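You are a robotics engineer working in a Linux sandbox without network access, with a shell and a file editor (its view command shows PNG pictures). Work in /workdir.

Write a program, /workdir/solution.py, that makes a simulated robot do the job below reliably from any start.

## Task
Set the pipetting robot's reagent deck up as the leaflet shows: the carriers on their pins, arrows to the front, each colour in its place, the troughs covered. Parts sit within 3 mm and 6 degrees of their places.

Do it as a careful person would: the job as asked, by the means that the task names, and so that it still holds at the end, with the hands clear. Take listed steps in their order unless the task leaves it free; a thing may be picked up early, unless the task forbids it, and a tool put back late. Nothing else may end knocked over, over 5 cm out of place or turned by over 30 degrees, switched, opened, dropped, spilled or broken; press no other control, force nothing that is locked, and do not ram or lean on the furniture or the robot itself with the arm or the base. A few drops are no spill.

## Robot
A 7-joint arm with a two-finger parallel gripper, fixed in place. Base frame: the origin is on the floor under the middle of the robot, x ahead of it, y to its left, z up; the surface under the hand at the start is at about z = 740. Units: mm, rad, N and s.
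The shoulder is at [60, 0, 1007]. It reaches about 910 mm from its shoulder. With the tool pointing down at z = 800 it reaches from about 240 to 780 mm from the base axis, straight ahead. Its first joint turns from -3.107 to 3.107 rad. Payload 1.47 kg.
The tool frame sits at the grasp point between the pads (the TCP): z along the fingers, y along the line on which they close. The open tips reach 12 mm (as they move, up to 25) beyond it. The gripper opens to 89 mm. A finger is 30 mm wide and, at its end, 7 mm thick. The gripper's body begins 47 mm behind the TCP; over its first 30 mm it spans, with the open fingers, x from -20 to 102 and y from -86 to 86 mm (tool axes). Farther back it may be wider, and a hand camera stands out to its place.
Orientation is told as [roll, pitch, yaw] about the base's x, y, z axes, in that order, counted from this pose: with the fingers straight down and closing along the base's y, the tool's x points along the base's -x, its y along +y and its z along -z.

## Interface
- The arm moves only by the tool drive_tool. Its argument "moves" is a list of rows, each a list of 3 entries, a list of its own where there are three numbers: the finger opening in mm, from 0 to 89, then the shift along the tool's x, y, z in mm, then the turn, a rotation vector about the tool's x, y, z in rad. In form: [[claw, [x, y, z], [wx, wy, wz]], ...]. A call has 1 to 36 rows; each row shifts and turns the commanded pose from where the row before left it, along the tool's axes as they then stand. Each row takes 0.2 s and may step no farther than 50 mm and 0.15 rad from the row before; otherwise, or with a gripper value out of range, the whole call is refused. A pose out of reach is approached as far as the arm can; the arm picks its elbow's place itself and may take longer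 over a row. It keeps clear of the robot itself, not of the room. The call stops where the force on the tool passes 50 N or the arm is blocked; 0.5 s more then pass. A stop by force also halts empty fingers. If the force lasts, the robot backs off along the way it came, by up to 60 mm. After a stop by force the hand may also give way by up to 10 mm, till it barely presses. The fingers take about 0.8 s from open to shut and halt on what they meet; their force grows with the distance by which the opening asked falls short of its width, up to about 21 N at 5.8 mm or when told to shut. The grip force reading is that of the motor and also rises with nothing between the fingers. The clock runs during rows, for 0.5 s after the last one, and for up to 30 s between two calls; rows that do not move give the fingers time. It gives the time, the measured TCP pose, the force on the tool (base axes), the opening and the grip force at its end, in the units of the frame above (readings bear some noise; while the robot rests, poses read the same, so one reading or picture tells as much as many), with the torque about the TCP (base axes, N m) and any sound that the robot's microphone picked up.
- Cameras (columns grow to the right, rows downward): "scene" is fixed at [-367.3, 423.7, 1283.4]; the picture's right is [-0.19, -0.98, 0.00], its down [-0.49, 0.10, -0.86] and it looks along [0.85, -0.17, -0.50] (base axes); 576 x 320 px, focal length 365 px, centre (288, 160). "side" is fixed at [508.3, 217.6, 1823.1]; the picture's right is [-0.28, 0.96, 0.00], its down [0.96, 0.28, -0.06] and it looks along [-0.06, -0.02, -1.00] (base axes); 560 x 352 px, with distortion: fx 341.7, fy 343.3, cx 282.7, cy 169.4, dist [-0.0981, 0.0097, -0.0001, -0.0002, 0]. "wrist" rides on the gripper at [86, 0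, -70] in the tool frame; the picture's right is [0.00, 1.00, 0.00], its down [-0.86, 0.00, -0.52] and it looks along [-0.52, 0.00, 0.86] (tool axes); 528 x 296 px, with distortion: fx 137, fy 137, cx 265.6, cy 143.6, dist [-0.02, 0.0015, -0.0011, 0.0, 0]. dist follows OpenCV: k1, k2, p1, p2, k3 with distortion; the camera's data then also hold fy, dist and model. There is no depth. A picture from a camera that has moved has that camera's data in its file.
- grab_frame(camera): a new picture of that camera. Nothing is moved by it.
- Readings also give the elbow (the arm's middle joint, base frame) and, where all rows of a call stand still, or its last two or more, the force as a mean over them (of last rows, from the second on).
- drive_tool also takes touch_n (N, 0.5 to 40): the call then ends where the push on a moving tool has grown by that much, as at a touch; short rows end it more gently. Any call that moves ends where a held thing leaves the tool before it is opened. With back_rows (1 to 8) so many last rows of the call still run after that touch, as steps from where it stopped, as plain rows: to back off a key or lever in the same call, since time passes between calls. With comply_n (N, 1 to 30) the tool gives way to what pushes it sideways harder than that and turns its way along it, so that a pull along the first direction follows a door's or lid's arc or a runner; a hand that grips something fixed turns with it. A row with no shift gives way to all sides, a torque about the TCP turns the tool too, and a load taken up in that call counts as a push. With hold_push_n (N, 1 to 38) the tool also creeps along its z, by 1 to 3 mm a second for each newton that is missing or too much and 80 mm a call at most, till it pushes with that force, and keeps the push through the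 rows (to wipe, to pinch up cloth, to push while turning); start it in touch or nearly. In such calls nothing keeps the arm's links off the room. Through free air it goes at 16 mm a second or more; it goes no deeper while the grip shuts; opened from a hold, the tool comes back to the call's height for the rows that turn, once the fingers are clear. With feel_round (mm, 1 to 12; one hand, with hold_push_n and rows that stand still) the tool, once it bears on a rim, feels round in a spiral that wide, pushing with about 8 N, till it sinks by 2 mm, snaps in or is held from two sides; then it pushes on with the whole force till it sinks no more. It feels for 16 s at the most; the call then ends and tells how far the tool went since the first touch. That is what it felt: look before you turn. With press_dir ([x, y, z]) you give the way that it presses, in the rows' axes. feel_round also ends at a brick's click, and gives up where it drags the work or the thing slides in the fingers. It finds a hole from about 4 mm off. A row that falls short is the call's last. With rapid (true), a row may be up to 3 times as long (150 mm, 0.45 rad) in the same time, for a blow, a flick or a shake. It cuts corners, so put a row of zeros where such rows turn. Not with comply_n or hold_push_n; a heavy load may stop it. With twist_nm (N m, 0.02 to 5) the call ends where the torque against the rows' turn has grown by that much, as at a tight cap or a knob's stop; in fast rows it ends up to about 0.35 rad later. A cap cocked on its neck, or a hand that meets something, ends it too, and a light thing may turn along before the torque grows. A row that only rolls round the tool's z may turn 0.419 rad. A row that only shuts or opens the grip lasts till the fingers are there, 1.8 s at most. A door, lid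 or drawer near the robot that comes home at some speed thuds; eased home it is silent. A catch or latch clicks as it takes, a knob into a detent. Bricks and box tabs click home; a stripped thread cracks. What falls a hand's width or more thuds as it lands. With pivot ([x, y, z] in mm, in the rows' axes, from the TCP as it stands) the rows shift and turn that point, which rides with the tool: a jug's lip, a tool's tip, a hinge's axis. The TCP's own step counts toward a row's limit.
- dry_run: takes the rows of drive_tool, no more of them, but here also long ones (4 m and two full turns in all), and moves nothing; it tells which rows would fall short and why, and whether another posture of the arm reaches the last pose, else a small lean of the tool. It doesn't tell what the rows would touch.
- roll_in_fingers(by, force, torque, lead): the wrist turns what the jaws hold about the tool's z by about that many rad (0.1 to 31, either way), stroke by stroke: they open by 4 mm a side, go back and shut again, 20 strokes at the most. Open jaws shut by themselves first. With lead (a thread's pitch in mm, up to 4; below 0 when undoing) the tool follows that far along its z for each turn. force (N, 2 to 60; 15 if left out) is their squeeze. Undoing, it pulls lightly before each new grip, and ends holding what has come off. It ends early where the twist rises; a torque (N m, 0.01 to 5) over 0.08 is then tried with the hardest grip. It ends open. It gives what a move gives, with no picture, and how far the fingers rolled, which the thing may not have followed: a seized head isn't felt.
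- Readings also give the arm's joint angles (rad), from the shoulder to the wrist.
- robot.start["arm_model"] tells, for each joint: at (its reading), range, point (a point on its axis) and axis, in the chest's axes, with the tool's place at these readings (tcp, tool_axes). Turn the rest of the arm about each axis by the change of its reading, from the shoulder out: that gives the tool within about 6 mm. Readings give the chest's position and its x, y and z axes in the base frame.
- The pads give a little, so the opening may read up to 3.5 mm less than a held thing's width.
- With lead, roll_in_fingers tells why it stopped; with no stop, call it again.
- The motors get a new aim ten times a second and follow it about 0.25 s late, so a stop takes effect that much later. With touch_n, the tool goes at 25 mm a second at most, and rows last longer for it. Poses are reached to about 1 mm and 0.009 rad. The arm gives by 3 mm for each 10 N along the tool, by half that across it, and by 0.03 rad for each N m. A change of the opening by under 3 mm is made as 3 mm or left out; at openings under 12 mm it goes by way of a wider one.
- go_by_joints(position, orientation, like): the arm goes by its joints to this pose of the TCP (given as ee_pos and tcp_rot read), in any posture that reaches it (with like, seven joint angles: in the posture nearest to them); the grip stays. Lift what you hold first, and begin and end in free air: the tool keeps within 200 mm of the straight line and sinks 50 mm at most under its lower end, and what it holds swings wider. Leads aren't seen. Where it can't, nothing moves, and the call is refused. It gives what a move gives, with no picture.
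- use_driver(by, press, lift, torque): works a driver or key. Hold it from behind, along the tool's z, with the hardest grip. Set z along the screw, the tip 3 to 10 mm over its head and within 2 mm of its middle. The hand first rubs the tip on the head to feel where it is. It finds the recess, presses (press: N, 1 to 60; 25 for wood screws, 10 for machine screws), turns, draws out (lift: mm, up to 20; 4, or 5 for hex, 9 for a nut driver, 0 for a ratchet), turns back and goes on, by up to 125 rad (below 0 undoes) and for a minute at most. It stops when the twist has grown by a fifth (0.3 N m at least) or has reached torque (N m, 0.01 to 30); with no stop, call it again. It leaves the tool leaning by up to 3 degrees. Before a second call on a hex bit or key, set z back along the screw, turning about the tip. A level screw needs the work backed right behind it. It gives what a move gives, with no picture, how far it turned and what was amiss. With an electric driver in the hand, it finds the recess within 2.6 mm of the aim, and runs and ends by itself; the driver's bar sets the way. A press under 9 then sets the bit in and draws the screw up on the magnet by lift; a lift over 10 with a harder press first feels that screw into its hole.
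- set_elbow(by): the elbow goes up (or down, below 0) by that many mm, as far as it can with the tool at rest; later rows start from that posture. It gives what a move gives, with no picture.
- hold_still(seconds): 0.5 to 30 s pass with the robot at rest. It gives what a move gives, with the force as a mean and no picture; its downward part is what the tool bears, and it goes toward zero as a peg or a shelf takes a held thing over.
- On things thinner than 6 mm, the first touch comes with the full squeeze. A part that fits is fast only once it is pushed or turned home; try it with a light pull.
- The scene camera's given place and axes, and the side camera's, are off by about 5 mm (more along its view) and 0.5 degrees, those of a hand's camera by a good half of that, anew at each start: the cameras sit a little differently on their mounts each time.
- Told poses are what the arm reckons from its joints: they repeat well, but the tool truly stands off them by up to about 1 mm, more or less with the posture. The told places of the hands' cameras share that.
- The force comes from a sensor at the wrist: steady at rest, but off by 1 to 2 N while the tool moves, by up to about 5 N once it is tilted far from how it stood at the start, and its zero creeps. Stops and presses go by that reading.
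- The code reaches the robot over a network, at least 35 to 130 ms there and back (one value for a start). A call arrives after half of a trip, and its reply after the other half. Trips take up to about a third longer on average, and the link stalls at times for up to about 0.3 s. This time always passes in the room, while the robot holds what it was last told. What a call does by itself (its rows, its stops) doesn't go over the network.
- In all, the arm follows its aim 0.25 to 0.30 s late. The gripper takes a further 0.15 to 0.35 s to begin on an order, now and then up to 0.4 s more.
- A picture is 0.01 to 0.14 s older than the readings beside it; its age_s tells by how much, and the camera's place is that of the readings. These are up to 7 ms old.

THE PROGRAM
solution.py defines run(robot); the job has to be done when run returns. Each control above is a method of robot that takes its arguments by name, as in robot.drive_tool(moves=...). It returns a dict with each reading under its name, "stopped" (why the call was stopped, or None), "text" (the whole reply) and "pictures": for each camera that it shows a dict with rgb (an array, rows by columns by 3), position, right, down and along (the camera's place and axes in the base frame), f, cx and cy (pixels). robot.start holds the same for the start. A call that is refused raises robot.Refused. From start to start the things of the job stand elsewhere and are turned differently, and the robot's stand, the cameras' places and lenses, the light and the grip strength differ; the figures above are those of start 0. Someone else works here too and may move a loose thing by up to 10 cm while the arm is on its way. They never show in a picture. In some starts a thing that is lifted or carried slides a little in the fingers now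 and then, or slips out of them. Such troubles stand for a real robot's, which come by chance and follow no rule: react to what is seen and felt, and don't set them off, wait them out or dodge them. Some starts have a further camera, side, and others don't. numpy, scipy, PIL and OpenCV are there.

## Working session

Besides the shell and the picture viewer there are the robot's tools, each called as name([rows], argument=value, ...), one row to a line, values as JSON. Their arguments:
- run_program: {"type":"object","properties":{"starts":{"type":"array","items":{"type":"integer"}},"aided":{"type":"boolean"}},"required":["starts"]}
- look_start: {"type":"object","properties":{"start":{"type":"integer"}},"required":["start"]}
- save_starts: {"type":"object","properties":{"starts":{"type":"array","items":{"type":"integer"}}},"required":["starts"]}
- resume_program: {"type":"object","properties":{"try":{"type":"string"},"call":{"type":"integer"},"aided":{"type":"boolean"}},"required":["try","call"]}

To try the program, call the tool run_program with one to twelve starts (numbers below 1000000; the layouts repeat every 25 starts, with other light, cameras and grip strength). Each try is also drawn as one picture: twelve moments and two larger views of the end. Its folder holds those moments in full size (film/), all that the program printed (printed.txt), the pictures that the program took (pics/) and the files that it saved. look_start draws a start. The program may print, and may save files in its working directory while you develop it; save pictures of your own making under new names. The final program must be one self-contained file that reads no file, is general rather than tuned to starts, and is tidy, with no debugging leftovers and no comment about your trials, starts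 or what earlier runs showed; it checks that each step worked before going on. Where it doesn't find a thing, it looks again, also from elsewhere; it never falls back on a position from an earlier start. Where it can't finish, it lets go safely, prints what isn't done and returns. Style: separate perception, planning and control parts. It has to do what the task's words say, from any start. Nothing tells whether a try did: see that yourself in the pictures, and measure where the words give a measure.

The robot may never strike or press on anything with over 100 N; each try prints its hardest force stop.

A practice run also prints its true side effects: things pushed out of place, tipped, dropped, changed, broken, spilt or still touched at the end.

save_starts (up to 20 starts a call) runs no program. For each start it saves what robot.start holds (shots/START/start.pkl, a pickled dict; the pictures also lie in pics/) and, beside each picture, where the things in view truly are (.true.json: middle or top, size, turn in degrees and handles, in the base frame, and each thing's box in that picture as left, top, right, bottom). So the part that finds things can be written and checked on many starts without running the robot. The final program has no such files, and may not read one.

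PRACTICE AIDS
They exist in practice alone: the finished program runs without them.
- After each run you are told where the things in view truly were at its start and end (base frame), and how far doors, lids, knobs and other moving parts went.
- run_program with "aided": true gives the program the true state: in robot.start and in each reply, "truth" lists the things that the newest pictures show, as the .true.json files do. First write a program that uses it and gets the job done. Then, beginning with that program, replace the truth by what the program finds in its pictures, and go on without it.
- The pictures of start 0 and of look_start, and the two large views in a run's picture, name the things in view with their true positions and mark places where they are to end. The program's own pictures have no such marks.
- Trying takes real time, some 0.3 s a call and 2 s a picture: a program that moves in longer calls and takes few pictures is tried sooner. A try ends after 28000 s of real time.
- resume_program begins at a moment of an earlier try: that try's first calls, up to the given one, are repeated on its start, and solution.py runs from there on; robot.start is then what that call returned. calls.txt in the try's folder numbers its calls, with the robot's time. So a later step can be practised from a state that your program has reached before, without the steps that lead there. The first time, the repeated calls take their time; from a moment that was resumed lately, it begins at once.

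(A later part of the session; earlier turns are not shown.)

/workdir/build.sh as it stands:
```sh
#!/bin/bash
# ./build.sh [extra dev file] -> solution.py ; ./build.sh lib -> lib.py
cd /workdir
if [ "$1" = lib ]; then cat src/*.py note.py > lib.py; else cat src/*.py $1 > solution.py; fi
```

```bash
cd /workdir && sed -n 190,212p src/e_perception.py; cat src/f_planning.py src/g_control.py
```

```text
            column, line = np.rint(uv * seen[:, None]).astype(int).T
            seen &= view.is_open[line, column] if solids is None else view.sees(carry(view.frame, points), solids)
            value = view.evidence(colour, blur)[line, column]
            if not colour:
                along = np.einsum("nij,nj->ni", frames[guess, :3, :3], rows[row, 1])
                x, y = unit(along[:, :2] - points[:, :2] * (along[:, 2:] / points[:, 2:])).T
                value = value[:, 0] * (y * y - x * x) - value[:, 1] * 2 * x * y
            sums[group] += weight * np.bincount(guess, value * seen, len(guesses))
            number = np.bincount(guess, seen, len(guesses))
            counts[group] += weight * number
            shown[group] = np.maximum(shown[group], number)
    means = sums / (counts + 3 / thin)
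    edge = 2 / (1 / np.maximum(means[1:] + 0.1, 0.01)).sum(0) - 0.1
    return means[0], edge, shown[1:].sum(0)


def rate(shape, guesses, views, blur, thin=1, solids=None):
    """One figure to rank poses by: of two equal fits, the one that explains more edges wins."""
    colour, edge, shown = matches(shape, guesses, views, blur, thin, solids)
    return colour * (edge + 0.05) * np.sqrt(shown)


def settle(shape, guesses, ground):


# ======================================================================== planning

MARGINS = (1, 3, 6, 12, 24)                                # steps of clearance round the hand
TIGHTNESS = np.array([np.inf, 1.6, 0.5, 0.15, 0.03, 0])    # the cost of keeping so many of them
PLAY = 10.0                # how much wider than a part the fingers open
APPROACH = 60.0            # the straight way in to a grip, and out of it
TRAVEL = 85.0              # the least height above the bench for travelling
MOST_LEAN = 1.1


@cache
def hand_points(opening):
    fingers = [solid.surface(6 if solid.radius < 30 else 12) for solid in finger_solids(opening)]
    body = [Solid(s.frame, s.half + 4, s.is_round).surface(14 if s.radius < 100 else 28)
            for s in HAND_SOLIDS + CAMERA_SOLIDS]
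    return np.vstack(fingers + body)


def gripping_points(width, opening):
    """The hand's surface with the fingers open, and the fingertips as they stand when shut."""
    shut = hand_points(width)
    return np.vstack([hand_points(opening), shut[shut[:, 2] > tip_reach(width) - 1]])


class Room:
    """The free space over the bench.  Away from the board and the parts, things that are
    no business of this job may stand; the hand is kept above the height of those.
    """

    def __init__(self, bench, without=None):
        table = bench.deck[2, 3]
        bare = Relief(bench.deck)
        self.things = bare.plus(bench.loose_solids(without))
        known = bench.floor.plus([s for part in bench.parts if part.pose is not None for s in part.solids])
        away = cv2.distanceTransform((known.heights < table + 1).astype(np.uint8), cv2.DIST_L2, 5)
        strange = table + np.select([away > 130, away > 72], [150, 105], 0).astype(np.float32)
        if bench.leaflet is None:
            strange[:, 150 - Relief.CORNER[1]:] = table + 280
        self.layers = []
        for margin in MARGINS:
            things = self.things.widened(margin).heights
            layer = np.maximum(bench.floor_within(margin).heights + 1.5, things + 0.7 * margin * (things > table))
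            self.layers.append(np.maximum(layer, strange) if margin > 1 else layer)
        self.layers = np.dstack(self.layers)

    def clearance(self, tools, points):
        """How many of the margins the points keep, for each of a stack of tool poses."""
        spots = carry(tools, points)
        cells = self.things.cells(spots)
        return (spots[..., 2:] > self.layers[cells[..., 0], cells[..., 1]]).all(1).sum(1)


@dataclass
class Grips:
    """Ways to hold a part: tool poses in the part's frame, the widths held and how poor each is."""
    tools: np.ndarray
    widths: np.ndarray
    costs: np.ndarray

    def only(self, chosen):
        return Grips(self.tools[chosen], self.widths[chosen], self.costs[chosen])


def grips_on(hold, side):
    """Grips that close on a solid along the x axis of a side: all round it, at several depths."""
    half = abs(hold.half @ side[:3, :3])
    across = [0] if hold.is_round else between(-half[1], half[1], 1.5)
    face = np.array(list(itertools.product([0], across, between(-half[2], half[2], 1.5))))
    for pitch in np.arange(24) * np.pi / 12 if half[0] < 32 else ():
        frame = spin(X * pitch) @ tool_pose((0, 0, 0), np.pi / 2)
        x, _, z = carry(inverse(frame), face).T
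        for shift in (0, -6, 6, -13, 13, -30, 30, -50, 50, -70, 70):
            under = z[abs(x - shift) < 13]
            for tip in under.min() + np.array([6, 8.5, 11, 14, 17, 21, 26, 32]) if len(under) else ():
                area = ((under < tip) & (under > tip - 35)).sum() * (20 if hold.is_round else 2.25)
                if area > 70 and tip < under.max() + 14 and abs(shift) <= x.max() + 1:
                    tool = hold.frame @ side @ frame @ pose((shift, 0, tip - tip_reach(2 * half[0])))
                    yield tool, 2 * half[0], 120 / area + 0.004 * abs(shift)


@cache
def all_grips(part):
    sides = [spin(Z * turn) for turn in np.arange(4 // (part.symmetry or 4)) * np.pi / 2]
    sides += ON_SIDE[::part.symmetry] if part.symmetry else []
    found = [grip for hold in part.shape.holds for side in sides for grip in grips_on(hold, side)]
    return Grips(*map(np.array, zip(*found)))


def fits_hand(part, tool, width):
    """Whether the part, so held, touches nothing but the pads."""
    points = carry(inverse(tool), part.shape.hull)
    knuckles = Solid.between((-15, 15), (-45, 45), (-60, tip_reach(width) - 46))
    return (min(solid.gap(points).min() for solid in finger_solids(width + 3) + [knuckles]) > 1.2
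            and min(solid.gap(points).min() for solid in HAND_SOLIDS + CAMERA_SOLIDS) > 5)


def twins(part):
    """The turns about a part's z axis that leave it looking the same."""
    count = part.symmetry or 24
    return poses((0, 0, 0), matrices(np.outer(np.arange(count) * 2 * np.pi / count, Z)))


def lean_of(tools):
    return np.arccos(np.clip(-tools[..., 2, 2], -1, 1))


def opening_for(width, twist=0.0):
    return min(FULL_OPENING, (width + 34 * abs(np.sin(twist))) / np.cos(twist) + PLAY)


@dataclass
class Transfer:
    """One move of a part: how it is gripped and where it is put."""
    cost: float
    grip: np.ndarray            # the tool in the part's frame, once the fingers are shut
    width: float
    target: np.ndarray          # the part's pose when it is put down
    is_seat: bool               # whether that is its place, or only a spot to grip it anew
    pick: np.ndarray = None     # the tool's pose for the grip
    opening: float = None       # and the fingers' opening on the way there


class Planner:
    def __init__(self, kinematics, bench, camera):
        self.kinematics, self.bench, self.camera = kinematics, bench, camera
        self.failures = []          # tool poses at which a grip did not work

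    def bearing(self, point):
        return np.arctan2(*(point - self.kinematics.shoulder)[1::-1])

    def strain(self, tools):
        """The cost of the arm's posture at each tool pose; inf out of reach."""
        joints, reached = self.kinematics.solve(tools)
        cost = np.maximum(0, 1 - joints[:, 3]) + 0.01 * joints[:, 6] ** 2 + 0.5 * (abs(joints[:, 6]) > 2.65)
        return np.where(reached, cost, np.inf)

    def viewpoint(self, room, points, reach, turn, lean, taken=()):
        """A free pose from which the camera sees the points: about this far off, turned from the
        arm's bearing and leant as wished, and from another side than the views already taken.
        """
        target = points.mean(0)
        wishes = np.array(list(itertools.product((1, 1.25, 1.6), np.arange(-8, 8) * np.pi / 8,
                                                 lean + np.array([0, -0.25, 0.25, -0.5, 0.5]))))
        tools = np.array([tool_pose(target, self.bearing(target) + turn + more, leant) for _, more, leant in wishes])
        sights = tools[:, :3, :3] @ self.camera[:3, :3] @ unit(np.array([0, -0.33, 1]))
        eyes = target - reach * wishes[:, :1] * sights
        tools[:, :3, 3] = eyes - tools[:, :3, :3] @ self.camera[:3, 3]
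        tools[:, 2, 3] = np.maximum(tools[:, 2, 3], self.bench.deck[2, 3] + TRAVEL + 15)
        lines = points + np.linspace(0.05, 0.9, 18)[:, None, None, None] * (eyes[:, None] - points)
        cost = 2 * (room.things(lines) > lines[..., 2]).any(0).mean(1)
        cost += 1.5 * (wishes[:, 0] - 1) + 0.3 * abs(wishes[:, 1]) + 0.8 * abs(wishes[:, 2] - lean)
        for view in taken:
            cost += 2.5 * np.maximum(0, 0.6 - norm(sights - unit(target - view.eye)))
        cost += self.strain(tools) + np.where(room.clearance(tools, hand_points(FULL_OPENING)) < 5, np.inf, 0)
        return tools[cost.argmin()] if np.isfinite(cost.min()) else None

    def route(self, room, start, goal, points):
        """A path for the tool: straight up, across in an arc of the joints, and straight down."""
        best, most = None, 1
        for height, detour in itertools.product((0, 25, 55, 95, 150, 220), ((), (0,), (1,), (0, 1))):
            least = self.bench.deck[2, 3] + TRAVEL + height
            ends = [shifted(T, Z * max(0, least - carry(T, points)[:, 2].min())) for T in (start, goal)]
            vias = [shifted(T, -self.bench.deck[:3, 1] * max(0, (inverse(self.bench.deck) @ T)[1, 3] + 20)) for T in ends]
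            stops = np.array([ends[0]] + [vias[i] for i in detour] + [ends[1]])
            joints, reached = self.kinematics.solve(stops)
            if not reached[1:].all():
                continue
            path = [stops[0]]
            for (a, b), (first, last) in zip(itertools.pairwise(joints), itertools.pairwise(stops)):
                shares = between(0, 1, 1 / max(1, distance(first, last) / 38, abs(b - a).max() / 0.125))
                arc = self.kinematics.forward(a + shares[:, None] * (b - a))[0]
                arc[:, 2, 3] = first[2, 3] + shares * (last[2, 3] - first[2, 3])
                path += [*arc, last]
            clearance = room.clearance(np.array(path), points).min()
            if clearance > most:
                best, most = path + [goal], clearance
            if most == len(MARGINS):
                break
        return best

    def _handling(self, room, part, T, grips, twist=0.0):
        """For each grip the cost of using it on the part at pose T, and the best tool pose for that.

        With a twist the hand comes in turned about the vertical, and the fingers swing the part in line.
        """
        tools = T @ twins(part) @ grips.tools[:, None]
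        tools[..., :3, :3] = spin(Z * twist)[:3, :3] @ tools[..., :3, :3]
        costs = np.full(tools.shape[:2], np.inf)
        for width in np.unique(grips.widths):
            points = gripping_points(width, opening_for(width, twist))
            tips = np.array(list(itertools.product((-15, 15), (-width / 2 - 5, width / 2 + 5), [tip_reach(width)])))
            wanted = (grips.widths == width) & np.isfinite(grips.costs)
            family, twin = np.nonzero(wanted[:, None] & (lean_of(tools) < MOST_LEAN))
            keep = room.clearance(tools[family, twin], tips) > 0
            keep &= np.isin(family, [i for i in set(family[keep]) if fits_hand(part, grips.tools[i], width)])
            family, twin = family[keep], twin[keep]
            if len(family):
                chosen = tools[family, twin]
                clearance = np.min([room.clearance(chosen @ pose((0, 0, -back)), points)
                                    for back in (0, APPROACH / 2, APPROACH)], axis=0)
                if twist:
                    swung = shifted(chosen @ np.linalg.inv(grips.tools[family]), 3 * Z)
                    clearance *= room.clearance(swung, part.shape.corners) > 0
                lever = norm((carry(chosen, (0, 0, 12)) - carry(T, part.shape.middle))[:, :2])
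                costs[family, twin] = (TIGHTNESS[clearance] + self.strain(chosen)
                                       + 0.7 * lean_of(chosen) ** 2 + (lever / 70) ** 2)
        for failure in self.failures:
            costs += 1.5 / (1 + (((tools - failure) / [0.4, 0.4, 0.4, 10]) ** 2).sum((-1, -2)))
        return costs.min(1), tools[np.arange(len(tools)), costs.argmin(1)]

    def _putting(self, room, part, T, grips, is_seat):
        """The best of the grips to put a part down at pose T, as a transfer that lacks its pick."""
        costs, tools = self._handling(room, part, T, grips)
        costs = grips.costs + (2 if is_seat else 1) * costs
        best = costs.argmin()
        grip = grips.tools[best]
        return Transfer(costs[best], grip, grips.widths[best], tools[best] @ inverse(grip), is_seat)

    def _parkings(self, room, part, stance):
        """For each of several headings, the best free and level spot for the part in a stance."""
        deck, floor = self.bench.deck, self.bench.floor
        is_free = (room.things.heights < deck[2, 3] + 1) & (floor.heights > deck[2, 3] + 1)
        is_free &= floor.widened(1).heights == floor.widened(-1).heights
        space = Relief(deck, cv2.distanceTransform(is_free.astype(np.uint8), cv2.DIST_L2, 5))
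        spots = carry(deck, at_height(np.mgrid[-390:400:15, -120:100:15].reshape(2, -1).T, 0))
        spots = spots[floor(spots) < deck[2, 3] + BOARD + 1]
        comfort = abs(norm((spots - self.kinematics.shoulder)[:, :2]) - 470)
        for heading in np.arange(12 // (part.symmetry or 1)) * np.pi / 6 if part.symmetry or tilt(stance) else [0]:
            turn = (deck @ spin(Z * heading) @ stance)[:3, :3]
            places = poses(spots - turn @ part.shape.middle, np.tile(turn, (len(spots), 1, 1)))
            free = space(carry(places, part.shape.corners)).min(1)
            best = np.argmax(np.minimum(free, 55) - 0.1 * comfort - 100 * (free < 10))
            if free[best] >= 10:
                yield settle(part.shape, places[[best]], floor)[0]

    def _parking(self, room, part, grips):
        """The best way to a free spot, judged together with the best next move from there."""
        every = all_grips(part)
        seating = every.costs + 2 * self._handling(room, part, self.bench.goal(part), every)[0]
        righting = every.costs + 4 + 2 * lean_of(every.tools) ** 2
        onward = Grips(every.tools, every.widths, np.minimum(seating, righting)).only(lean_of(every.tools) < 1.6)
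        plans = []
        for stance in [UPRIGHT] + ON_END[::part.symmetry or 2] + ON_SIDE[::part.symmetry or 1][:2 * part.symmetry]:
            for spot in self._parkings(room, part, stance):
                plan = self._putting(room, part, spot, grips, False)
                if np.isfinite(plan.cost):
                    plan.cost += 1.5 + min(20, (onward.costs + self._handling(room, part, spot, onward)[0]).min())
                    plans.append(plan)
            if any(plan.cost < 20 for plan in plans):
                break
        return plans

    def _destination(self, room, part, grips, may_seat):
        """Where to go with a part, and by which of the grips; None if there is no way."""
        plans = [self._putting(room, part, self.bench.goal(part), grips, True)] if may_seat else []
        if not plans or plans[0].cost > grips.costs.min() + 2.5:
            plans += self._parking(room, part, grips)
        note('destination', part, [round(float(plan.cost), 2) for plan in plans])
        return min((plan for plan in plans if np.isfinite(plan.cost)), key=lambda plan: plan.cost, default=None)

    def _transfer(self, room, part, grips, twists, may_seat):
        ways = []
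        for twist in twists:
            costs, picks = self._handling(room, part, part.pose, grips, twist)
            ways.append((grips.costs + costs + 3 * abs(twist), picks, twist))
            if ways[0][0].min() < 3:
                break
        costs, picks, twist = min(ways, key=lambda way: way[0].min())
        if not np.isfinite(costs.min()):
            return None
        plan = self._destination(room, part, Grips(grips.tools, grips.widths, costs), may_seat)
        if plan is not None:
            plan.pick = picks[(grips.tools == plan.grip).all((1, 2)).argmax()]
            plan.opening = opening_for(plan.width, twist)
            note('transfer', part, plan, twist, costs.min())
        return plan

    def transfer(self, room, part, may_seat=True):
        """Plan the next move of a part, trying the plain grips first; None if there is no way."""
        every = all_grips(part)
        if may_seat and tilt(part.pose) < 0.1:
            plain = every.only(lean_of(every.tools) < 0.1)
            costs, _ = self._handling(room, part, self.bench.goal(part), plain)
            plan = self._transfer(room, part, plain.only(costs < 0.3), [0], True) if costs.min() < 0.3 else None
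            if plan is not None and plan.cost < 0.8:
                return plan
        return self._transfer(room, part, every, (0, -0.25, 0.25, -0.5, 0.5) if part.symmetry else [0], may_seat)

    def put_down(self, room, part, plan, may_seat):
        """Plan anew where a held part goes, after it has shifted in the fingers; None if nowhere."""
        return self._destination(room, part, Grips(plan.grip[None], np.array([plan.width]), np.zeros(1)), may_seat)

    def can_hold(self, room, tool, width):
        points = gripping_points(width, opening_for(width))
        return room.clearance(tool[None], points)[0] > 0 and np.isfinite(self.strain(tool[None])[0])

# ========================================================================= control

class Arm:
    """Moves the tool along straight lines and keeps track of the commanded pose."""

    def __init__(self, robot):
        self.robot, self.reading = robot, robot.start
        self.claw, self.aim = FULL_OPENING, self.pose

    @property
    def pose(self):
        turn = Rotation.from_euler("xyz", self.reading["tcp_rot"]).as_matrix()
        return pose(self.reading["ee_pos"], turn @ FINGERS_DOWN)

    @property
    def opening(self):
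        return self.reading["gripper_width"]

    @property
    def joints(self):
        return np.array(self.reading["joint angles"])

    def follow(self, path, step=48.0, **guard):
        """Go through the poses of a path; tell whether the last one was reached."""
        poses = [self.aim]
        for goal in path:
            start = poses[-1]
            count = int(max(distance(start, goal) / step, norm(turn_between(start, goal)) / 0.145)) + 1
            poses += [blend(start, goal, (i + 1) / count) for i in range(count)]
        poses.append(poses[-1])
        for first in range(0, len(poses) - 1, 36):
            if not self._drive(poses[first:first + 37], guard):
                return False
        return True

    def _drive(self, poses, guard):
        steps = [inverse(a) @ b for a, b in zip(poses, poses[1:])]
        rows = [[self.claw, s[:3, 3].tolist(), turn_between(np.eye(4), s).tolist()] for s in steps]
        self.reading = self.robot.drive_tool(moves=rows, **guard)
        now, goal = self.pose, poses[-1]
        arrived = (self.reading["stopped"] is None and distance(now, goal) < 4
                   and norm(turn_between(now, goal)) < 0.03)
        trust = min(1.0, 0.25 + distance(poses[0], goal) / 300) if arrived else 1.0
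        self.aim = blend(goal, now, trust)
        return arrived

    def set_opening(self, opening):
        self.claw = float(np.clip(opening, 0, FULL_OPENING))
        self.reading = self.robot.drive_tool(moves=[[self.claw, [0, 0, 0], [0, 0, 0]]] * 3)

    def take_posture(self, goal, joints):
        """Go to a pose by the joints, in the posture nearest to the given one."""
        angles = Rotation.from_matrix(goal[:3, :3] @ FINGERS_DOWN).as_euler("xyz")
        try:
            self.reading = self.robot.go_by_joints(
                position=goal[:3, 3].tolist(), orientation=angles.tolist(), like=joints.tolist())
        except self.robot.Refused:
            return False
        self.aim = self.pose
        return True

    def feel_in(self, spiral, push):
        """Press a held part straight down and feel round till it sinks into its place."""
        self.reading = self.robot.drive_tool(moves=[[self.claw, [0, 0, 0], [0, 0, 0]]] * 4, hold_push_n=push,
                                             feel_round=spiral, press_dir=(-self.pose[2, :3]).tolist())
        self.aim = self.pose

    def picture(self, camera="wrist"):
        return self.robot.grab_frame(camera=camera)["pictures"][camera]
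```

```bash
cd /workdir && cat src/h_job.py dev.py rl.py q3.py ed.py
```

```text
# ========================================================================= the job

OVERLOOK = 1060.0          # a height for the tool above everything on the bench
ABOVE = 45.0               # how far over its place a held part is measured
TRIES = 9                  # the most moves spent on a part in one round
NUDGE = 130.0              # how far from its last place a part is looked for at first

# Tool poses over the deck (x, y, height, heading, lean) that show the plate from several sides.
CALIBRATION = [(0, 0, 160, 0, 0), (0, -10, 110, 0, 0.3), (0, 0, 120, -1.5, 0), (0, 0, 120, 1.5, 0), (0, 0, 140, 2.5, -0.25)]
# The spots round the deck that a survey looks at.
SURVEY = [(-200, 20), (-380, 90), (-370, -40), (-100, -130), (130, -130), (220, 40), (370, -110), (390, 60), (320, 200)]
DULL = ("black", "white", "grey", "brown")


class Setback(Exception):
    """A step did not work out, and the part has to be looked for anew."""


class Scout:
    """Takes the hand camera round the bench and keeps the bench's model up to date."""

    def __init__(self, arm, bench, planner):
        self.arm, self.bench, self.planner = arm, bench, planner

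    def look(self):
        return self.bench.view(self.arm.picture(), self.arm.pose, self.arm.opening)

    def go(self, room, goal, opening):
        """Take the empty hand to a pose, and open it as asked on the way."""
        arm = self.arm
        path = self.planner.route(room, arm.aim, goal, np.vstack([hand_points(arm.claw), hand_points(opening)]))
        if path is None:
            return False
        if opening != arm.claw:
            arm.follow(path[:1])
            arm.set_opening(opening)
        return arm.follow(path)

    def look_from(self, room, tool):
        """A list with the view from a free pose, empty if the hand does not get there.

        Straight moves let the elbow creep sideways, so it is put back here where there is room.
        """
        arrived = self.go(room, tool, FULL_OPENING)
        if abs(self.arm.joints[2]) > 0.45:
            self.arm.take_posture(self.arm.aim, self.planner.kinematics.solve([self.arm.aim])[0][0])
        return [self.look()] if arrived else []

    def views_of(self, points, reach, wishes, taken=()):
        """Add pictures of the points to those taken, one for each wished turn and lean."""
        room, views = Room(self.bench), list(taken)
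        for turn, lean in wishes:
            tool = self.planner.viewpoint(room, points, reach, turn, lean, views)
            views += self.look_from(room, tool) if tool is not None else []
        return views

    def find_deck(self):
        """Find the deck from above, calibrate the camera on it and find the leaflet behind it."""
        arm, bench, kinematics = self.arm, self.bench, self.planner.kinematics
        bearing, overviews = self.planner.bearing(arm.pose[:3, 3]), []
        for turn in (0, 0.6, -0.6, 1.2, -1.2):
            arm.follow([shifted(arm.aim, Z * max(0, OVERLOOK - arm.aim[2, 3]))])
            heading = bearing + turn
            tool = tool_pose(kinematics.shoulder * [1, 1, 0] + [400 * np.cos(heading), 400 * np.sin(heading), OVERLOOK], heading)
            arm.take_posture(tool, kinematics.solve([tool])[0][0])
            overviews.append(self.look())
            if bench.find_deck(overviews):
                views = self.deck_views()
                if len(views) > 2 and bench.calibrate(views):
                    if not bench.find_leaflet(views):
                        bench.find_leaflet(self.views_of(carry(bench.deck, [(0, 140, 60)]), 300, [(0.5, 0.3), (-0.5, 0.3)], views))
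                    return views
        return None

    def deck_views(self):
        deck, room, views = self.bench.deck, Room(self.bench), []
        back = np.arctan2(deck[1, 1], deck[0, 1])
        side = 1 if wrap(self.planner.bearing(deck[:3, 3]) - back) > 0 else -1
        for *place, heading, lean in CALIBRATION:
            views += self.look_from(room, tool_pose(carry(deck, place), back + side * heading, lean))
        return views

    def survey(self, parts, views=(), rounds=3):
        """Look all over the bench for the parts, from other sides each round till all are found."""
        bench, views = self.bench, list(views)
        for count in range(rounds):
            for i, spot in enumerate(SURVEY):
                turn = bench.rng.uniform(-1.5, 1.5) if count else 0.7 * (i % 3 - 1)
                views += self.views_of(carry(bench.deck, [(*spot, 20)]), 250 - 30 * count, [(turn, 0.1)])
            for part in sorted(parts, key=lambda part: part.colour in DULL):
                if part.pose is None and not bench.find(part, views):
                    bench.find(part, views, effort=4)
            if all(part.pose is not None for part in parts):
                return

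    def locate(self, part):
        """Measure a part from two sides, searching farther if it is not where it was; give the views."""
        bench, reach = self.bench, 135 + 0.3 * part.shape.size.max()
        for _ in range(4):
            if part.pose is None:
                self.survey([part], rounds=2)
                if part.pose is None:
                    break
            spot = part.middle
            views = self.views_of(carry(part.pose, part.shape.corners), reach, [(0.9, 0.1), (-0.9, 0.1)])
            if not (views and bench.find(part, views, spot, NUDGE)):
                views = self.views_of(spot[None], 240, [(-1.5, 0), (0, 0.2), (1.5, 0)], views)
                if not (views and bench.find(part, views, spot, 2.5 * NUDGE, effort=4)):
                    part.pose = None
            elif norm(part.middle - spot) < 60:
                self.check_neighbours(part, views)
                return views
        raise Setback("I cannot find it")

    def check_neighbours(self, part, views):
        """Refit the loose parts that the pictures show round a part; tell whether they lie as before."""
        bench, unchanged = self.bench, True
        for other in bench.parts:
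            if other is part or other.pose is None or other.is_seated or norm(other.middle - part.middle) > 220:
                continue
            witnesses = [view for view in views if bench.is_in_sight(other, view)]
            seen, before = bench.confirm(other, witnesses) if witnesses else other.pose, other.middle
            if seen is not None and len(witnesses) > 1:
                other.pose = seen
            elif seen is None:
                bench.find(other, views, before, NUDGE)
                note('neighbour', other, norm(other.middle - before))
                unchanged &= norm(other.middle - before) < 10
        return unchanged


class Handler:
    """Moves one part: grips it, carries it, lowers it under force watch and lets go."""

    def __init__(self, scout, part, may_seat):
        self.scout, self.arm, self.bench, self.planner = scout, scout.arm, scout.bench, scout.planner
        self.part, self.may_seat, self.room = part, may_seat, Room(scout.bench, part)
        self.plan = self.planner.transfer(self.room, part, may_seat)

    def move(self, views):
        self.approach(views)
        source = self.part.pose
        try:
            self.grip()
            self.deliver(source)
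        finally:
            self.arm.set_opening(max(opening_for(self.plan.width), self.arm.opening + 6))
            self.withdraw()

    def withdraw(self):
        self.arm.follow([self.arm.aim @ pose((0, 0, -APPROACH))], step=15)

    def is_there(self, view):
        seen = self.bench.confirm(self.part, [view])
        return seen is not None and norm(carry(seen, self.part.shape.middle) - self.part.middle) < 7

    def approach(self, views):
        """Stop short of the part, make sure that nothing has moved, close in and look once more."""
        arm, part, plan = self.arm, self.part, self.plan
        if not self.scout.go(self.room, plan.pick @ pose((0, 0, -APPROACH)), plan.opening):
            self.planner.failures.append(plan.pick)
            raise Setback("the hand did not get there")
        view = self.scout.look()
        if not (self.is_there(view) and self.scout.check_neighbours(part, [view])):
            raise Setback("things have moved")
        seen = refine(part, part.pose, views + [view], self.bench.solids(part), (2, 1.5))
        part.pose, plan.pick = seen, seen @ inverse(part.pose) @ plan.pick
        arrived = arm.follow([plan.pick @ pose((0, 0, -0.8 * APPROACH)), plan.pick], step=4.5, touch_n=5)
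        if not (arrived and self.is_there(self.scout.look())):
            self.planner.failures.append(plan.pick)
            self.withdraw()
            raise Setback("it is not between the fingers" if arrived else "the fingers met something")

    def grip(self):
        self.arm.set_opening(0)
        if not self.is_holding():
            self.planner.failures.append(self.plan.pick)
            raise Setback("the grip missed")

    @property
    def held(self):
        """Where the part is if it has not shifted in the fingers."""
        return self.arm.pose @ inverse(self.plan.grip)

    def is_holding(self):
        return -3.8 < self.arm.opening - self.plan.width < 2.5

    def follow(self, path, **options):
        """Move with the part in hand; tell whether the end of the path was reached."""
        arrived = self.arm.follow(path, **options)
        self.part.pose = self.held
        if not self.is_holding():
            self.part.pose = settle(self.part.shape, self.held[None], self.bench.floor)[0]
            raise Setback("it slipped out of the fingers")
        return arrived

    def deliver(self, source):
        """Bring the held part to its target; failing that to a free spot, or back to its source."""
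        for attempt in range(7):
            self.follow([shifted(self.arm.aim, 20 * Z)], step=5, touch_n=15)
            if attempt == 4:
                self.may_seat = False
                self.retarget(source)
            if self.carry_over():
                tool = self.measure(source)
                if tool is not None and self.lower(tool):
                    return
        self.follow([shifted(self.arm.aim, -200 * Z)], step=4, touch_n=5)
        raise Setback("it does not go down into place")

    def carry_over(self):
        plan = self.plan
        above = shifted(plan.target @ plan.grip, ABOVE * Z)
        points = np.vstack([hand_points(plan.width), carry(inverse(plan.grip), self.part.shape.corners)])
        path = [above] if self.is_over(above) else self.planner.route(self.room, self.arm.aim, above, points)
        return path is not None and self.follow(path)

    def is_over(self, tool):
        return norm((tool - self.arm.aim)[:2, 3]) < 15 and norm(turn_between(tool, self.arm.aim)) < 0.15

    def measure(self, source):
        """Look how the part sits in the fingers and where its place is; give the tool's pose
        for putting it there, or None if the hand has to go elsewhere first.
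        """
        plan, part, view = self.plan, self.part, self.scout.look()
        held = self.bench.in_hand(part, self.held, view)
        held = self.held if held is None else held
        plan.grip, target = inverse(held) @ view.tool, plan.target
        if plan.is_seat:
            target = self.bench.seat_as_seen(part, view, held) @ inverse(self.bench.goal(part)) @ target
        tool = target @ plan.grip
        if not self.planner.can_hold(self.room, tool, plan.width):
            self.retarget(source)
            return None
        return tool if self.is_over(tool) else None

    def retarget(self, source):
        plan = self.planner.put_down(self.room, self.part, self.plan, self.may_seat)
        self.plan = plan or Transfer(0, self.plan.grip, self.plan.width, source, False)

    def lower(self, tool):
        """Lower the part till it touches; tell whether it went far enough down to be let go."""
        self.follow([shifted(tool, (ABOVE - 10) * Z), shifted(tool, -1.5 * Z)], step=3.2, touch_n=7)
        short = self.arm.pose[2, 3] - tool[2, 3]
        note('lowered', self.part, short, self.arm.reading)
        if self.plan.is_seat and 4 < short < POCKET + 6:
            self.arm.feel_in(5, 10)
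            short = self.arm.pose[2, 3] - tool[2, 3]
            note('felt', self.part, short, self.arm.reading)
            self.part.pose = self.held
        return short < 4


def set_in(scout, part):
    """Bring a part to its place, by way of other spots if need be, and see that it sits there."""
    bench = scout.bench
    for _ in range(TRIES):
        try:
            views = scout.locate(part)
            part.is_seated = bench.is_home(part, part.pose)
            if part.is_seated:
                part.pose = bench.goal(part)
                return
            handler = Handler(scout, part, True)
            if handler.plan is None:
                print(f"{part.name}: there is no way to grip it")
                return
            handler.move(views)
        except Setback as setback:
            print(f"{part.name}: {setback}")
            if part.pose is None:
                return


def inspect(scout):
    """Look at the deck from three sides, and strike out the parts that do not show in their places."""
    bench = scout.bench
    views = scout.views_of(carry(bench.deck, [(0, 0, 50)]), 190, [(-1.3, 0.1), (0, 0.2), (1.3, 0.1)])
    for part in reversed(bench.parts):
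        if part.is_seated and not any(other.is_seated and other.bearer is part for other in bench.parts):
            part.is_seated = bench.find(part, views, part.middle, 20) and bench.is_home(part, part.pose)
            if part.is_seated:
                part.pose = bench.goal(part)


def run(robot):
    arm, bench = Arm(robot), Bench()
    camera = inverse(arm.pose) @ View(robot.start["pictures"]["wrist"], arm.pose, arm.opening).told
    scout = Scout(arm, bench, Planner(Kinematics(robot.start), bench, camera))
    note('begin', scout)
    views = scout.find_deck()
    if views is None:
        print("Not done: I cannot find the deck.")
        return
    scout.survey(bench.parts, views)
    for _ in range(3):
        for part in bench.parts:
            if not part.is_seated and part.can_be_seated:
                set_in(scout, part)
        inspect(scout)
        if all(part.is_seated for part in bench.parts):
            break
    arm.follow([shifted(arm.aim, 50 * Z)])
    missing = [part.name for part in bench.parts if not part.is_seated]
    print("Not in place: " + ", ".join(missing) if missing else "The deck is set up.")

# ---------------------------------------------------------------- dev only
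import pickle, time, traceback
np.set_printoptions(precision=2, suppress=True, linewidth=170)
DEV = dict(views=[], events=[], truth={}, calls=0, last=None, said=[], now=[])
KINDS = {'trough carrier': 'trough carrier', 'vial carrier': 'vial carrier', 'tip carrier': 'tip carrier', 'trough': 'reagent trough', 'vial': 'dye vial', 'cup': 'used tip cup', 'rack': 'pipette tip rack'}


def _err(part, T):
    kind = 'trough lid' if part.name.startswith('lid') else KINDS.get(part.name) or KINDS[part.name.split()[-1]]
    c = carry(T, part.shape.middle)
    ts = [t for t in DEV['now'] if t['name'] == kind]
    if not ts:
        return ''
    t = min(ts, key=lambda t: norm(c - t['centre']))
    per = {0: 1e-9, 1: 360, 2: 180}[part.symmetry]
    dy = (np.degrees(np.arctan2(T[1, 0], T[0, 0])) - t['yaw'] + per / 2) % per - per / 2
    return f"ERR {np.round(c - t['centre'], 1)} yaw {dy:.0f} tilt {np.degrees(tilt(T)):.0f}/{t['tilt']}"


def note(kind, *a):
    ids = lambda views: [getattr(v, 'n', -1) for v in views]
    say = lambda *x: print(f"  [{DEV['calls']}]", *x)
    if kind == 'begin':
        DEV['scout'] = a[0]
    elif kind == 'shows':
        if DEV['last']:
            c, e, n = a[0][0], a[1][0], a[2][0]
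            what, DEV['last'] = DEV['last'], None
            DEV['events'][-1]['shows'] = (c, e, n)
            if not what.startswith('confirm') or e < .33 or c < .45 or n < 20:
                say(what, f"c{c:.2f} e{e:.2f} n{n:.0f}")
    elif kind in ('find', 'confirm', 'in hand'):
        part, T, views = a[:3]
        b = DEV['scout'].bench
        DEV['events'].append(dict(kind=kind, part=b.parts.index(part), T=T, views=ids(views), more=a[3:], poses=[p.pose for p in b.parts], seated=[p.is_seated for p in b.parts]))
        if T is None:
            say(kind, part.name, 'nothing')
        else:
            v = ids(views)
            DEV['last'] = f"{kind} {part.name} v{v if len(v) < 5 else len(v)} @{carry(inverse(b.deck), carry(T, part.shape.middle)).round(0)} {_err(part, T)}" + DEV.pop('home', '')
            if kind == 'in hand':
                d = inverse(views[0].tool) @ T @ inverse(a[3]) @ views[0].tool
                m = views[0].tool[:3, :3].T @ (carry(T, part.shape.middle) - carry(a[3], part.shape.middle))
                DEV['last'] += f" slid {m.round(1)} {turn_between(np.eye(4), d)[1]:.3f} {a[4].round(1)}"
    elif kind == 'transfer':
        part, p = a[:2]
        say('plan', part.name, 'seat' if p.is_seat else 'PARK', f"w{p.width:.0f} lean {lean_of(p.pick):.2f}->{lean_of(p.target @ p.grip):.2f} tw {a[2]} grip {p.grip[:3, 3].round(0)} cost {p.cost:.2f}")
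    elif kind in ('lowered', 'felt'):
        say(kind, f"short {a[1]:.1f} f {a[2]['force']} {str(a[2]['stopped'])[:60]}")
    elif kind == 'miss':
        if norm(a[1][:3, 3]) < 30:
            say('miss', a[0].name, a[1][:3, 3].round(1), f"tilt {tilt(a[1]):.3f} yaw {np.arctan2(a[1][1, 0], a[1][0, 0]):.3f}")
    elif kind == 'home':
        DEV['home'] = f" home {a[3](a[1]):.2f} free {a[3](a[2]) if a[2] is not None else 0:.2f}"
    elif kind == 'neighbour':
        say('NEIGHBOUR', a[0].name, round(a[1], 1))


class Spy:
    def __init__(self, robot):
        self.robot, self.start, self.Refused = robot, robot.start, robot.Refused

    def __getattr__(self, name):
        def call(**k):
            r = getattr(self.robot, name)(**k)
            DEV['calls'] += 1
            if DEV['calls'] > 520:
                raise KeyboardInterrupt
            if name == 'grab_frame':
                DEV['now'] = list(r.get('truth') or [])
            elif r['stopped'] and not ('touch_n' in k and k['moves'][0][0] == 0 and 'as much as' in r['stopped']):
                print(f"  [{DEV['calls']}] STOPPED {name}: {r['stopped'][:70]} | f {r['force']} w {r['gripper_width']} j {r['joint angles']}")
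            DEV['t'] = r.get('time_s', DEV.get('t'))
            return r
        return call


_view, _run, _follow = Bench.view, run, Arm.follow


def _spy_view(self, picture, tool, opening):
    v = _view(self, picture, tool, opening)
    v.n = len(DEV['views'])
    DEV['views'].append(dict(pic=dict(picture), T=tool, w=opening, truth=DEV['now'], call=DEV['calls'], j=DEV['scout'].arm.joints))
    return v


def _spy_follow(self, path, *a, **k):
    ok = _follow(self, path, *a, **k)
    if not ok and self.reading['stopped'] is None:
        print(f"  [{DEV['calls']}] SHORT by {(path[-1] - self.pose)[:3, 3]} {turn_between(self.pose, path[-1])} j {self.joints}")
    return ok


Bench.view, Arm.follow = _spy_view, _spy_follow


_print = print


def print(*a):
    if a and isinstance(a[0], str) and not a[0].startswith((' ', 'calls', '*', 'Trace')):
        DEV['said'].append(f"* [{DEV['calls']}] {a[0]}")
    _print(*a)


def run(robot):
    t = time.process_time()
    try:
        _run(Spy(robot))
    except BaseException:
        print(traceback.format_exc())
    b = DEV['scout'].bench
    j = np.array([v['j'] for v in DEV['views']])
    _print('\n'.join(DEV['said'][-25:]))
    print(f"calls {DEV['calls']} pics {len(DEV['views'])} cpu {time.process_time() - t:.0f} sim {DEV['t']} j3 {j[:, 2].min():.2f} {j[:, 2].max():.2f}")
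    pickle.dump(dict(log=DEV['views'], events=DEV['events'], deck=b.deck, leaflet=b.leaflet, mount=b.mount, white=b.white,
                     start={k: (dict(v) if k == 'pictures' else v) for k, v in dict(robot.start).items()}), open('log.pkl', 'wb'))
"""helpers for run logs"""
from ds import *
import lib,sys,time
np.set_printoptions(precision=2,suppress=True,linewidth=170)
class Log:
    def __init__(s,name):
        s.d=pickle.load(open(glob.glob(f'runs/{name}*/log.pkl')[0],'rb'));s.b=b=Bench()
        b._lay_deck(s.d['deck']);b.leaflet,b.mount,b.white=s.d['leaflet'],s.d['mount'],s.d['white'];s.ev=s.d['events']
    def view(s,i):
        e=s.d['log'][i];return s.b.view(e['pic'],e['T'],e['w'])
    def truth(s,i): return s.d['log'][i]['truth']
    def at(s,e):
        for p,T,k in zip(s.b.parts,e['poses'],e['seated']): p.pose,p.is_seated=T,k
        return s.b.parts[e['part']],[s.view(i) for i in e['views']]
    def event(s,kind,v): return [e for e in s.ev if e['kind']==kind and v in e['views']]
def crop(view,items,centre,half=40,s=6):
    im=overlay(view,items,s);u=view.pixels(carry(view.inward,centre))[0];x,y=((u+.5)*s).astype(int)
    im=cv2.copyMakeBorder(im,*[half*s]*4,cv2.BORDER_CONSTANT);return im[y:y+2*half*s,x:x+2*half*s]
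"""replay in-hand events"""
from rl import *
info={}
lib.note=lambda k,*a: info.__setitem__(k,a)
for name in sys.argv[1:]:
  L=Log(name)
  for e in L.ev:
    if e['kind']!='in hand': continue
    p,(V,)=L.at(e);ex=e['more'][0];t0=time.time();T=L.b.in_hand(p,ex,V);dt=time.time()-t0;T2=info['in hand'][1];R=V.tool[:3,:3].T
    d,dy,dt_,t=error(p,T2,L.truth(e['views'][0]));d0=error(p,ex,L.truth(e['views'][0]))[0]
    print(name,e['views'],f'{p.name:24s}','true slide',(R@-d0).round(1),'tilt',t['tilt'],'| err',(R@d).round(1),f'tilt {np.degrees(tilt(T2)):.0f}',info['in hand'][4].round(1),'shows',np.round(np.ravel(info['shows']),2),'' if T is not None else 'NONE',f'{dt:.1f}s')
def sub(f,*pairs):
    s=open(f).read()
    for a,b in zip(pairs[::2],pairs[1::2]):
        assert a in s,(f,a)
        s=s.replace(a,b)
    open(f,'w').write(s)
def cut(f,a,b,new):
    s=open(f).read();i=s.index(a);j=s.index(b,i) if b else len(s)
    open(f,'w').write(s[:i]+new+s[j:])
```

```bash
cd /workdir && export OMP_NUM_THREADS=1 OPENBLAS_NUM_THREADS=1 && ./build.sh lib && ls runs && python q3.py 009 | cut -c1-220; cat ds.py
```

```text
003_start1
004_start2
005_start22
006_start22
007_start101
007_start105
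007_start117
008_start100
008_start102
008_start104
008_start106
008_start107
008_start109
008_start111
008_start112
008_start115
008_start116
008_start121
008_start123
009_start122
010_start22
009 [74] tip carrier              true slide [-0.3 -0.5 -1.2] tilt 0 | err [-0.1  0.3  0.8] tilt 0 [5.3 5.3 5.3 3.6 3.9 3.5 4.3] shows [  0.69   0.62 132.  ]  0.9s
009 [85] used tip cup             true slide [ 0.8 -0.5  0.2] tilt 0 | err [-0.7  0.5 -0. ] tilt 0 [2.5 2.7 2.8 2.9 2.8 2.7 2.6] shows [ 0.88  0.33 57.  ]  0.5s
009 [91] tip rack                 true slide [ 0.3 -0.3 -0.4] tilt 0 | err [-0.5  0.3  0.3] tilt 0 [2.4 2.6 2.3 2.3 1.9 1.5 2.2] shows [ 0.83  0.47 31.  ]  0.5s
009 [106] trough carrier           true slide [ 0.9 -0.8  0.3] tilt 0 | err [-0.5  0.6 -0.2] tilt 0 [6.4 6.4 4.4 6.4 4.4 4.7 4.9] shows [  0.87   0.57 142.  ]  0.8s
009 [117] vial carrier             true slide [ 0.6 -0.4 -0.5] tilt 0 | err [-0.3  0.3  0.5] tilt 0 [7.  7.1 5.9 7.  5.5 6.6 5.7] shows [  0.92   0.66 115.  ]  0.8s
009 [123] white trough             true slide [ 0.7 -0.4  0.2] tilt 0 | err [-0.6  0.3 -0. ] tilt 0 [3.9 3.9 3.8 3.8 3.7 3.2 3.4] shows [ 0.9   0.47 70.  ]  0.5s
009 [129] brown trough             true slide [ 0.1 -0.4  5.1] tilt 0 | err [-0.2  0.3  0. ] tilt 1 [1.4 2.3 2.3 2.3 2.4 2.3 2. ] shows [ 0.51  0.48 70.  ]  0.5s
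009 [135] lid of the white trough  true slide [-0.7 -0.  -0.6] tilt 1 | err [-2.2  0.   2.8] tilt 0 [1.2 1.7 1.6 1.3 1.3 1.4 1.3] shows [ 0.48  0.52 39.  ]  0.5s
009 [139] lid of the white trough  true slide [ 0.2  0.1 -1.1] tilt 0 | err [-2.8 -0.1  2.3] tilt 1 [0.9 1.7 1.6 1.6 1.7 1.2 1.4] shows [ 0.48  0.51 39.  ]  0.5s
009 [143] lid of the white trough  true slide [ 0.5 -0.8 -1.9] tilt 1 | err [-3.4  0.7  3.8] tilt 1 [1.  1.6 1.6 1.4 1.5 1.6 1.2] shows [ 0.48  0.49 39.  ]  0.5s
009 [147] lid of the white trough  true slide [ 0.5 -0.5 -1.5] tilt 0 | err [-0.5  0.4  0.1] tilt 0 [1.3 1.6 1.4 1.4 1.6 1.6 1.5] shows [ 0.5   0.46 38.  ]  0.5s
009 [151] lid of the white trough  true slide [ 0.6 -0.2 -1.5] tilt 1 | err [-0.7  0.2  1.4] tilt 0 [1.5 1.7 1.7 1.6 1.4 1.5 1.6] shows [ 0.48  0.47 38.  ]  0.5s
009 [155] lid of the white trough  true slide [ 0.4  0.2 -1.5] tilt 1 | err [-0.5 -0.2  1.4] tilt 0 [1.5 1.5 1.5 1.4 1.5 1.5 1.4] shows [ 0.46  0.47 38.  ]  0.5s
009 [156] lid of the white trough  true slide [ 0.8 -0.6 -1.7] tilt 0 | err [-0.9  0.6  1.7] tilt 0 [1.5 1.6 1.5 1.6 1.6 1.6 1.4] shows [ 0.48  0.46 38.  ]  0.5s
009 [160] lid of the white trough  true slide [-0.   0.1 -1.4] tilt 1 | err [-2.9 -0.1  3.4] tilt 1 [1.3 1.8 1.7 1.6 1.5 1.2 1.6] shows [ 0.5   0.51 39.  ]  0.5s
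009 [164] lid of the white trough  true slide [ 0.1 -0.1 -2.1] tilt 0 | err [-0.1  0.   0.2] tilt 0 [1.1 1.5 1.4 1.4 1.5 1.5 1.3] shows [ 0.48  0.47 38.  ]  0.5s
009 [168] lid of the white trough  true slide [ 0.7 -0.3 -1.7] tilt 1 | err [-0.8  0.3 -0. ] tilt 0 [1.3 1.6 1.6 1.6 1.5 1.2 1.5] shows [ 0.47  0.49 38.  ]  0.5s
009 [172] lid of the brown trough  true slide [ 0.8 -0.9  1.1] tilt 0 | err [-0.6  0.8 -1. ] tilt 0 [1.7 1.7 1.8 1.6 1.6 1.7 1.8] shows [ 0.54  0.45 38.  ]  0.5s
009 [178] red vial                 true slide [ 1.  -0.1 -1.1] tilt 1 | err [-11.8   0.1  11.1] tilt 6 [0.6 1.2 1.3 1.3 1.2 1.1 1.1] shows [ 0.58  0.32 38.  ]  0.6s
009 [179] red vial                 true slide [ 4.7 -0.1 -3.1] tilt 1 | err [-4.6  0.1  3.2] tilt 0 [1.2 1.2 1.3 1.3 1.3 1.1 1.3] shows [ 0.58  0.34 30.  ]  0.5s
009 [205] yellow vial              true slide [ 0.6  0.2 -0.4] tilt 0 | err [-0.7 -0.2  0.3] tilt 0 [1.4 1.6 1.1 1.6 1.  1.1 1.5] shows [ 0.65  0.33 31.  ]  0.5s
009 [206] yellow vial              true slide [ 3.5 -0.8 -3.1] tilt 1 | err [-3.5  0.8  3.1] tilt 0 [1.5 1.6 1.5 1.5 1.5 1.4 1.3] shows [ 0.7   0.34 31.  ]  0.5s
009 [210] yellow vial              true slide [ 0.4 -1.2 11.2] tilt 2 | err [-3.4  1.2  2.1] tilt 0 [0.4 1.4 1.4 1.7 1.4 1.5 1.6] shows [ 0.72  0.3  43.  ]  0.5s
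009 [211] yellow vial              true slide [17.7 -0.8 -2.4] tilt 24 | err [-7.1  0.8  7.1] tilt 24 [0.8 1.1 1.1 1.1 1.9 1.8 1.2] shows [ 0.75  0.32 45.  ]  0.5s
009 [218] yellow vial              true slide [ 0.1 -0.3 -1.6] tilt 94 | err [-4.5  0.3  6.1] tilt 88 [1.5 2.5 2.5 2.4 2.4 2.4 2.4] shows [ 0.7   0.42 58.  ]  0.6s
009 [219] yellow vial              true slide [ 3.   0.4 -4. ] tilt 94 | err [-3.  -0.4  4. ] tilt 93 [2.3 2.4 2.3 2.4 2.3 2.3 2.3] shows [ 0.69  0.43 48.  ]  0.6s
009 [220] yellow vial              true slide [ 3.4 -0.4 -3.9] tilt 94 | err [-3.4  0.4  3.9] tilt 93 [2.5 2.5 2.4 2.5 2.5 2.5 2.4] shows [ 0.73  0.44 49.  ]  0.6s
009 [221] yellow vial              true slide [ 3.2 -0.3 -3.3] tilt 94 | err [-3.2  0.3  3.2] tilt 93 [2.4 2.4 2.5 2.4 2.3 2.2 2.4] shows [ 0.7   0.44 47.  ]  0.6s
009 [222] yellow vial              true slide [ 3.5  0.1 -3.4] tilt 94 | err [-3.4 -0.1  3.5] tilt 93 [2.1 2.3 2.3 2.3 2.2 2.2 2.1] shows [ 0.63  0.44 48.  ]  0.6s
009 [223] yellow vial              true slide [ 2.3 -0.1 -3.5] tilt 94 | err [-2.3  0.1  3.5] tilt 93 [2.3 2.2 2.3 2.3 2.3 2.2 2.3] shows [ 0.67  0.44 49.  ]  0.6s
009 [224] yellow vial              true slide [ 2.4 -0.1 -3.2] tilt 95 | err [-2.4  0.1  3.1] tilt 92 [2.2 2.3 2.2 2.2 2.2 2.1 2.1] shows [ 0.63  0.42 53.  ]  0.6s
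009 [247] blue vial                true slide [ 0.4 -0.  -1.3] tilt 0 | err [-3.4  0.   3.2] tilt 0 [0.9 1.3 1.3 1.1 1.2 1.1 1.3] shows [ 0.61  0.31 35.  ]  0.5s
009 [269] red vial                 true slide [4.  0.3 4.4] tilt 8 | err [-6.  -0.3  5.3] tilt 4 [0.2 1.6 1.6 1.6 1.7 1.6 1.5] shows [ 0.65  0.32 45.  ]  0.5s
009 [270] red vial                 true slide [-0.5  0.1  3.9] tilt 6 | err [-5.5 -0.1  3.7] tilt 0 [1.2 1.6 1.7 1.7 1.7 1.5 1.7] shows [ 0.65  0.34 44.  ]  0.5s
009 [273] red vial                 true slide [ 1.7 -0.5  9.9] tilt 12 | err [-5.8  0.5  4.5] tilt 10 [0.4 1.5 1.4 1.5 1.5 1.5 1.4] shows [ 0.65  0.3  45.  ]  0.5s
009 [274] red vial                 true slide [11.4 -0.7  9.5] tilt 33 | err [-13.9   0.7  -7.1] tilt 18 [0.6 0.8 0.7 0.8 0.4 0.7 0.8] shows [ 0.51  0.21 33.  ] NONE 0.5s
009 [278] red vial                 true slide [ 0.4  0.7 -0.1] tilt 88 | err [-2.6 -0.6  3.2] tilt 95 [2.2 2.8 2.8 2.8 2.6 2.7 2.6] shows [ 0.8   0.45 49.  ]  0.6s
009 [279] red vial                 true slide [-0.2  0.8 -1. ] tilt 88 | err [-2.8 -0.7  4.3] tilt 99 [2.3 2.8 2.8 2.9 2.7 2.7 2.6] shows [ 0.81  0.46 47.  ]  0.6s
009 [280] red vial                 true slide [ 1.6  0.4 -1.8] tilt 88 | err [-1.6 -0.4  1.8] tilt 97 [2.9 2.9 2.8 2.7 2.6 2.8 2.8] shows [ 0.77  0.48 48.  ]  0.6s
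009 [281] red vial                 true slide [ 1.2  0.  -1.7] tilt 88 | err [-1.2 -0.   1.8] tilt 97 [2.8 2.8 2.8 2.9 2.9 2.7 2.7] shows [ 0.78  0.47 48.  ]  0.6s
009 [282] red vial                 true slide [ 1.   0.7 -1.3] tilt 88 | err [-0.9 -0.7  1.4] tilt 97 [2.7 2.8 2.8 2.8 2.9 2.7 2.6] shows [ 0.78  0.46 48.  ]  0.6s
009 [283] red vial                 true slide [ 0.7  0.6 -1.9] tilt 88 | err [-0.7 -0.6  1.8] tilt 97 [2.7 2.8 2.7 2.6 2.6 2.5 2.5] shows [ 0.76  0.47 48.  ]  0.5s
009 [284] red vial                 true slide [ 1.1 -0.  -1.1] tilt 89 | err [-1.   0.1  1.1] tilt 96 [2.7 2.8 2.8 2.6 2.7 2.6 2.7] shows [ 0.75  0.48 48.  ]  0.5s
009 [332] green vial               true slide [-0.2 -0.3 -0.5] tilt 0 | err [-2.8  0.3  1.9] tilt 1 [1.  1.1 1.4 1.4 1.4 1.2 1.1] shows [ 0.55  0.42 31.  ]  0.5s
009 [333] green vial               true slide [ 2.7 -0.1 -1.8] tilt 2 | err [-2.7  0.1  1.8] tilt 0 [1.2 1.  1.3 1.2 0.9 1.3 0.9] shows [ 0.57  0.34 31.  ]  0.5s
009 [340] green vial               true slide [ 0.3  0.  -1.6] tilt 0 | err [-3.4 -0.1  2.9] tilt 0 [0.9 1.1 1.4 1.4 1.2 1.4 1.1] shows [ 0.55  0.41 31.  ]  0.5s
import pickle,glob,numpy as np,cv2
def load(n):
    return pickle.load(open(glob.glob(f'runs/00[78]_start{n}/log.pkl')[0],'rb'))
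ALL=[100,101,102,104,105,106,107,109,111,112,115,116,117,121,123]
def mosaic(ims,cols):
    h,w=ims[0].shape[:2]
    ims=list(ims)+[np.zeros_like(ims[0])]*(-len(ims)%cols)
    return np.vstack([np.hstack(ims[i:i+cols]) for i in range(0,len(ims),cols)])
from lib import *
def views_of(d): return [View(e['pic'],e['T'],e['w']) for e in d['log']]
def tr(d,name): return [t for t in d['truth'] if t['name']==name]
def truth_pose(t): return pose((*t['centre'][:2],t['foot_top_z'][0]),Z*np.radians(t['yaw']))
def deck_truth(d):
    T=truth_pose(tr(d,'deck plate')[0]);T[2,3]=740;return T
def overlay(view,items,s=2,gain=None):
    im=cv2.resize(np.clip(view.rgb[...,::-1]*(gain or 170/view.white.mean()),0,255).astype(np.uint8),None,fx=s,fy=s,interpolation=cv2.INTER_CUBIC)
    for shape,T in items:
        e=shape.edges[showing(shape.edges,carry(inverse(T),view.eye))];P=carry(T,e[:,0])
        P=P[view.sees(P,[x.moved(T) for x in shape.solids])]
        for u in view.pixels(carry(view.inward,P))[0]: cv2.circle(im,tuple(np.round(((u+.5)*s-.5)*8).astype(int)),6,(255,0,255),-1,cv2.LINE_AA,3)
    return im
NAMES={'trough carrier':'trough carrier','vial carrier':'vial carrier','tip carrier':'tip carrier','trough':'reagent trough','lid':'trough lid','vial':'dye vial','cup':'used tip cup','rack':'pipette tip rack'}
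def kind(name):
    if name.startswith('lid'): return 'trough lid'
    return NAMES.get(name) or NAMES[name.split()[-1]]
def error(part,T,truth):
    c=carry(T,part.shape.middle)
    t=min([t for t in truth if t['name']==kind(part.name)],key=lambda t:norm(c-t['centre']))
    per={0:1e-9,1:360,2:180}[part.symmetry]
    dy=(np.degrees(np.arctan2(T[1,0],T[0,0]))-t['yaw']+per/2)%per-per/2
    return c-t['centre'],dy,np.degrees(tilt(T))-t['tilt'],t
def judge(shape,T,V,solids=()):
    so=[s.moved(T) for s in shape.solids]+list(solids)
    c,e,n=matches(shape,T[None],V,.7,1,so);return np.r_[c,e,c*(e+.05)*np.sqrt(n)]
```

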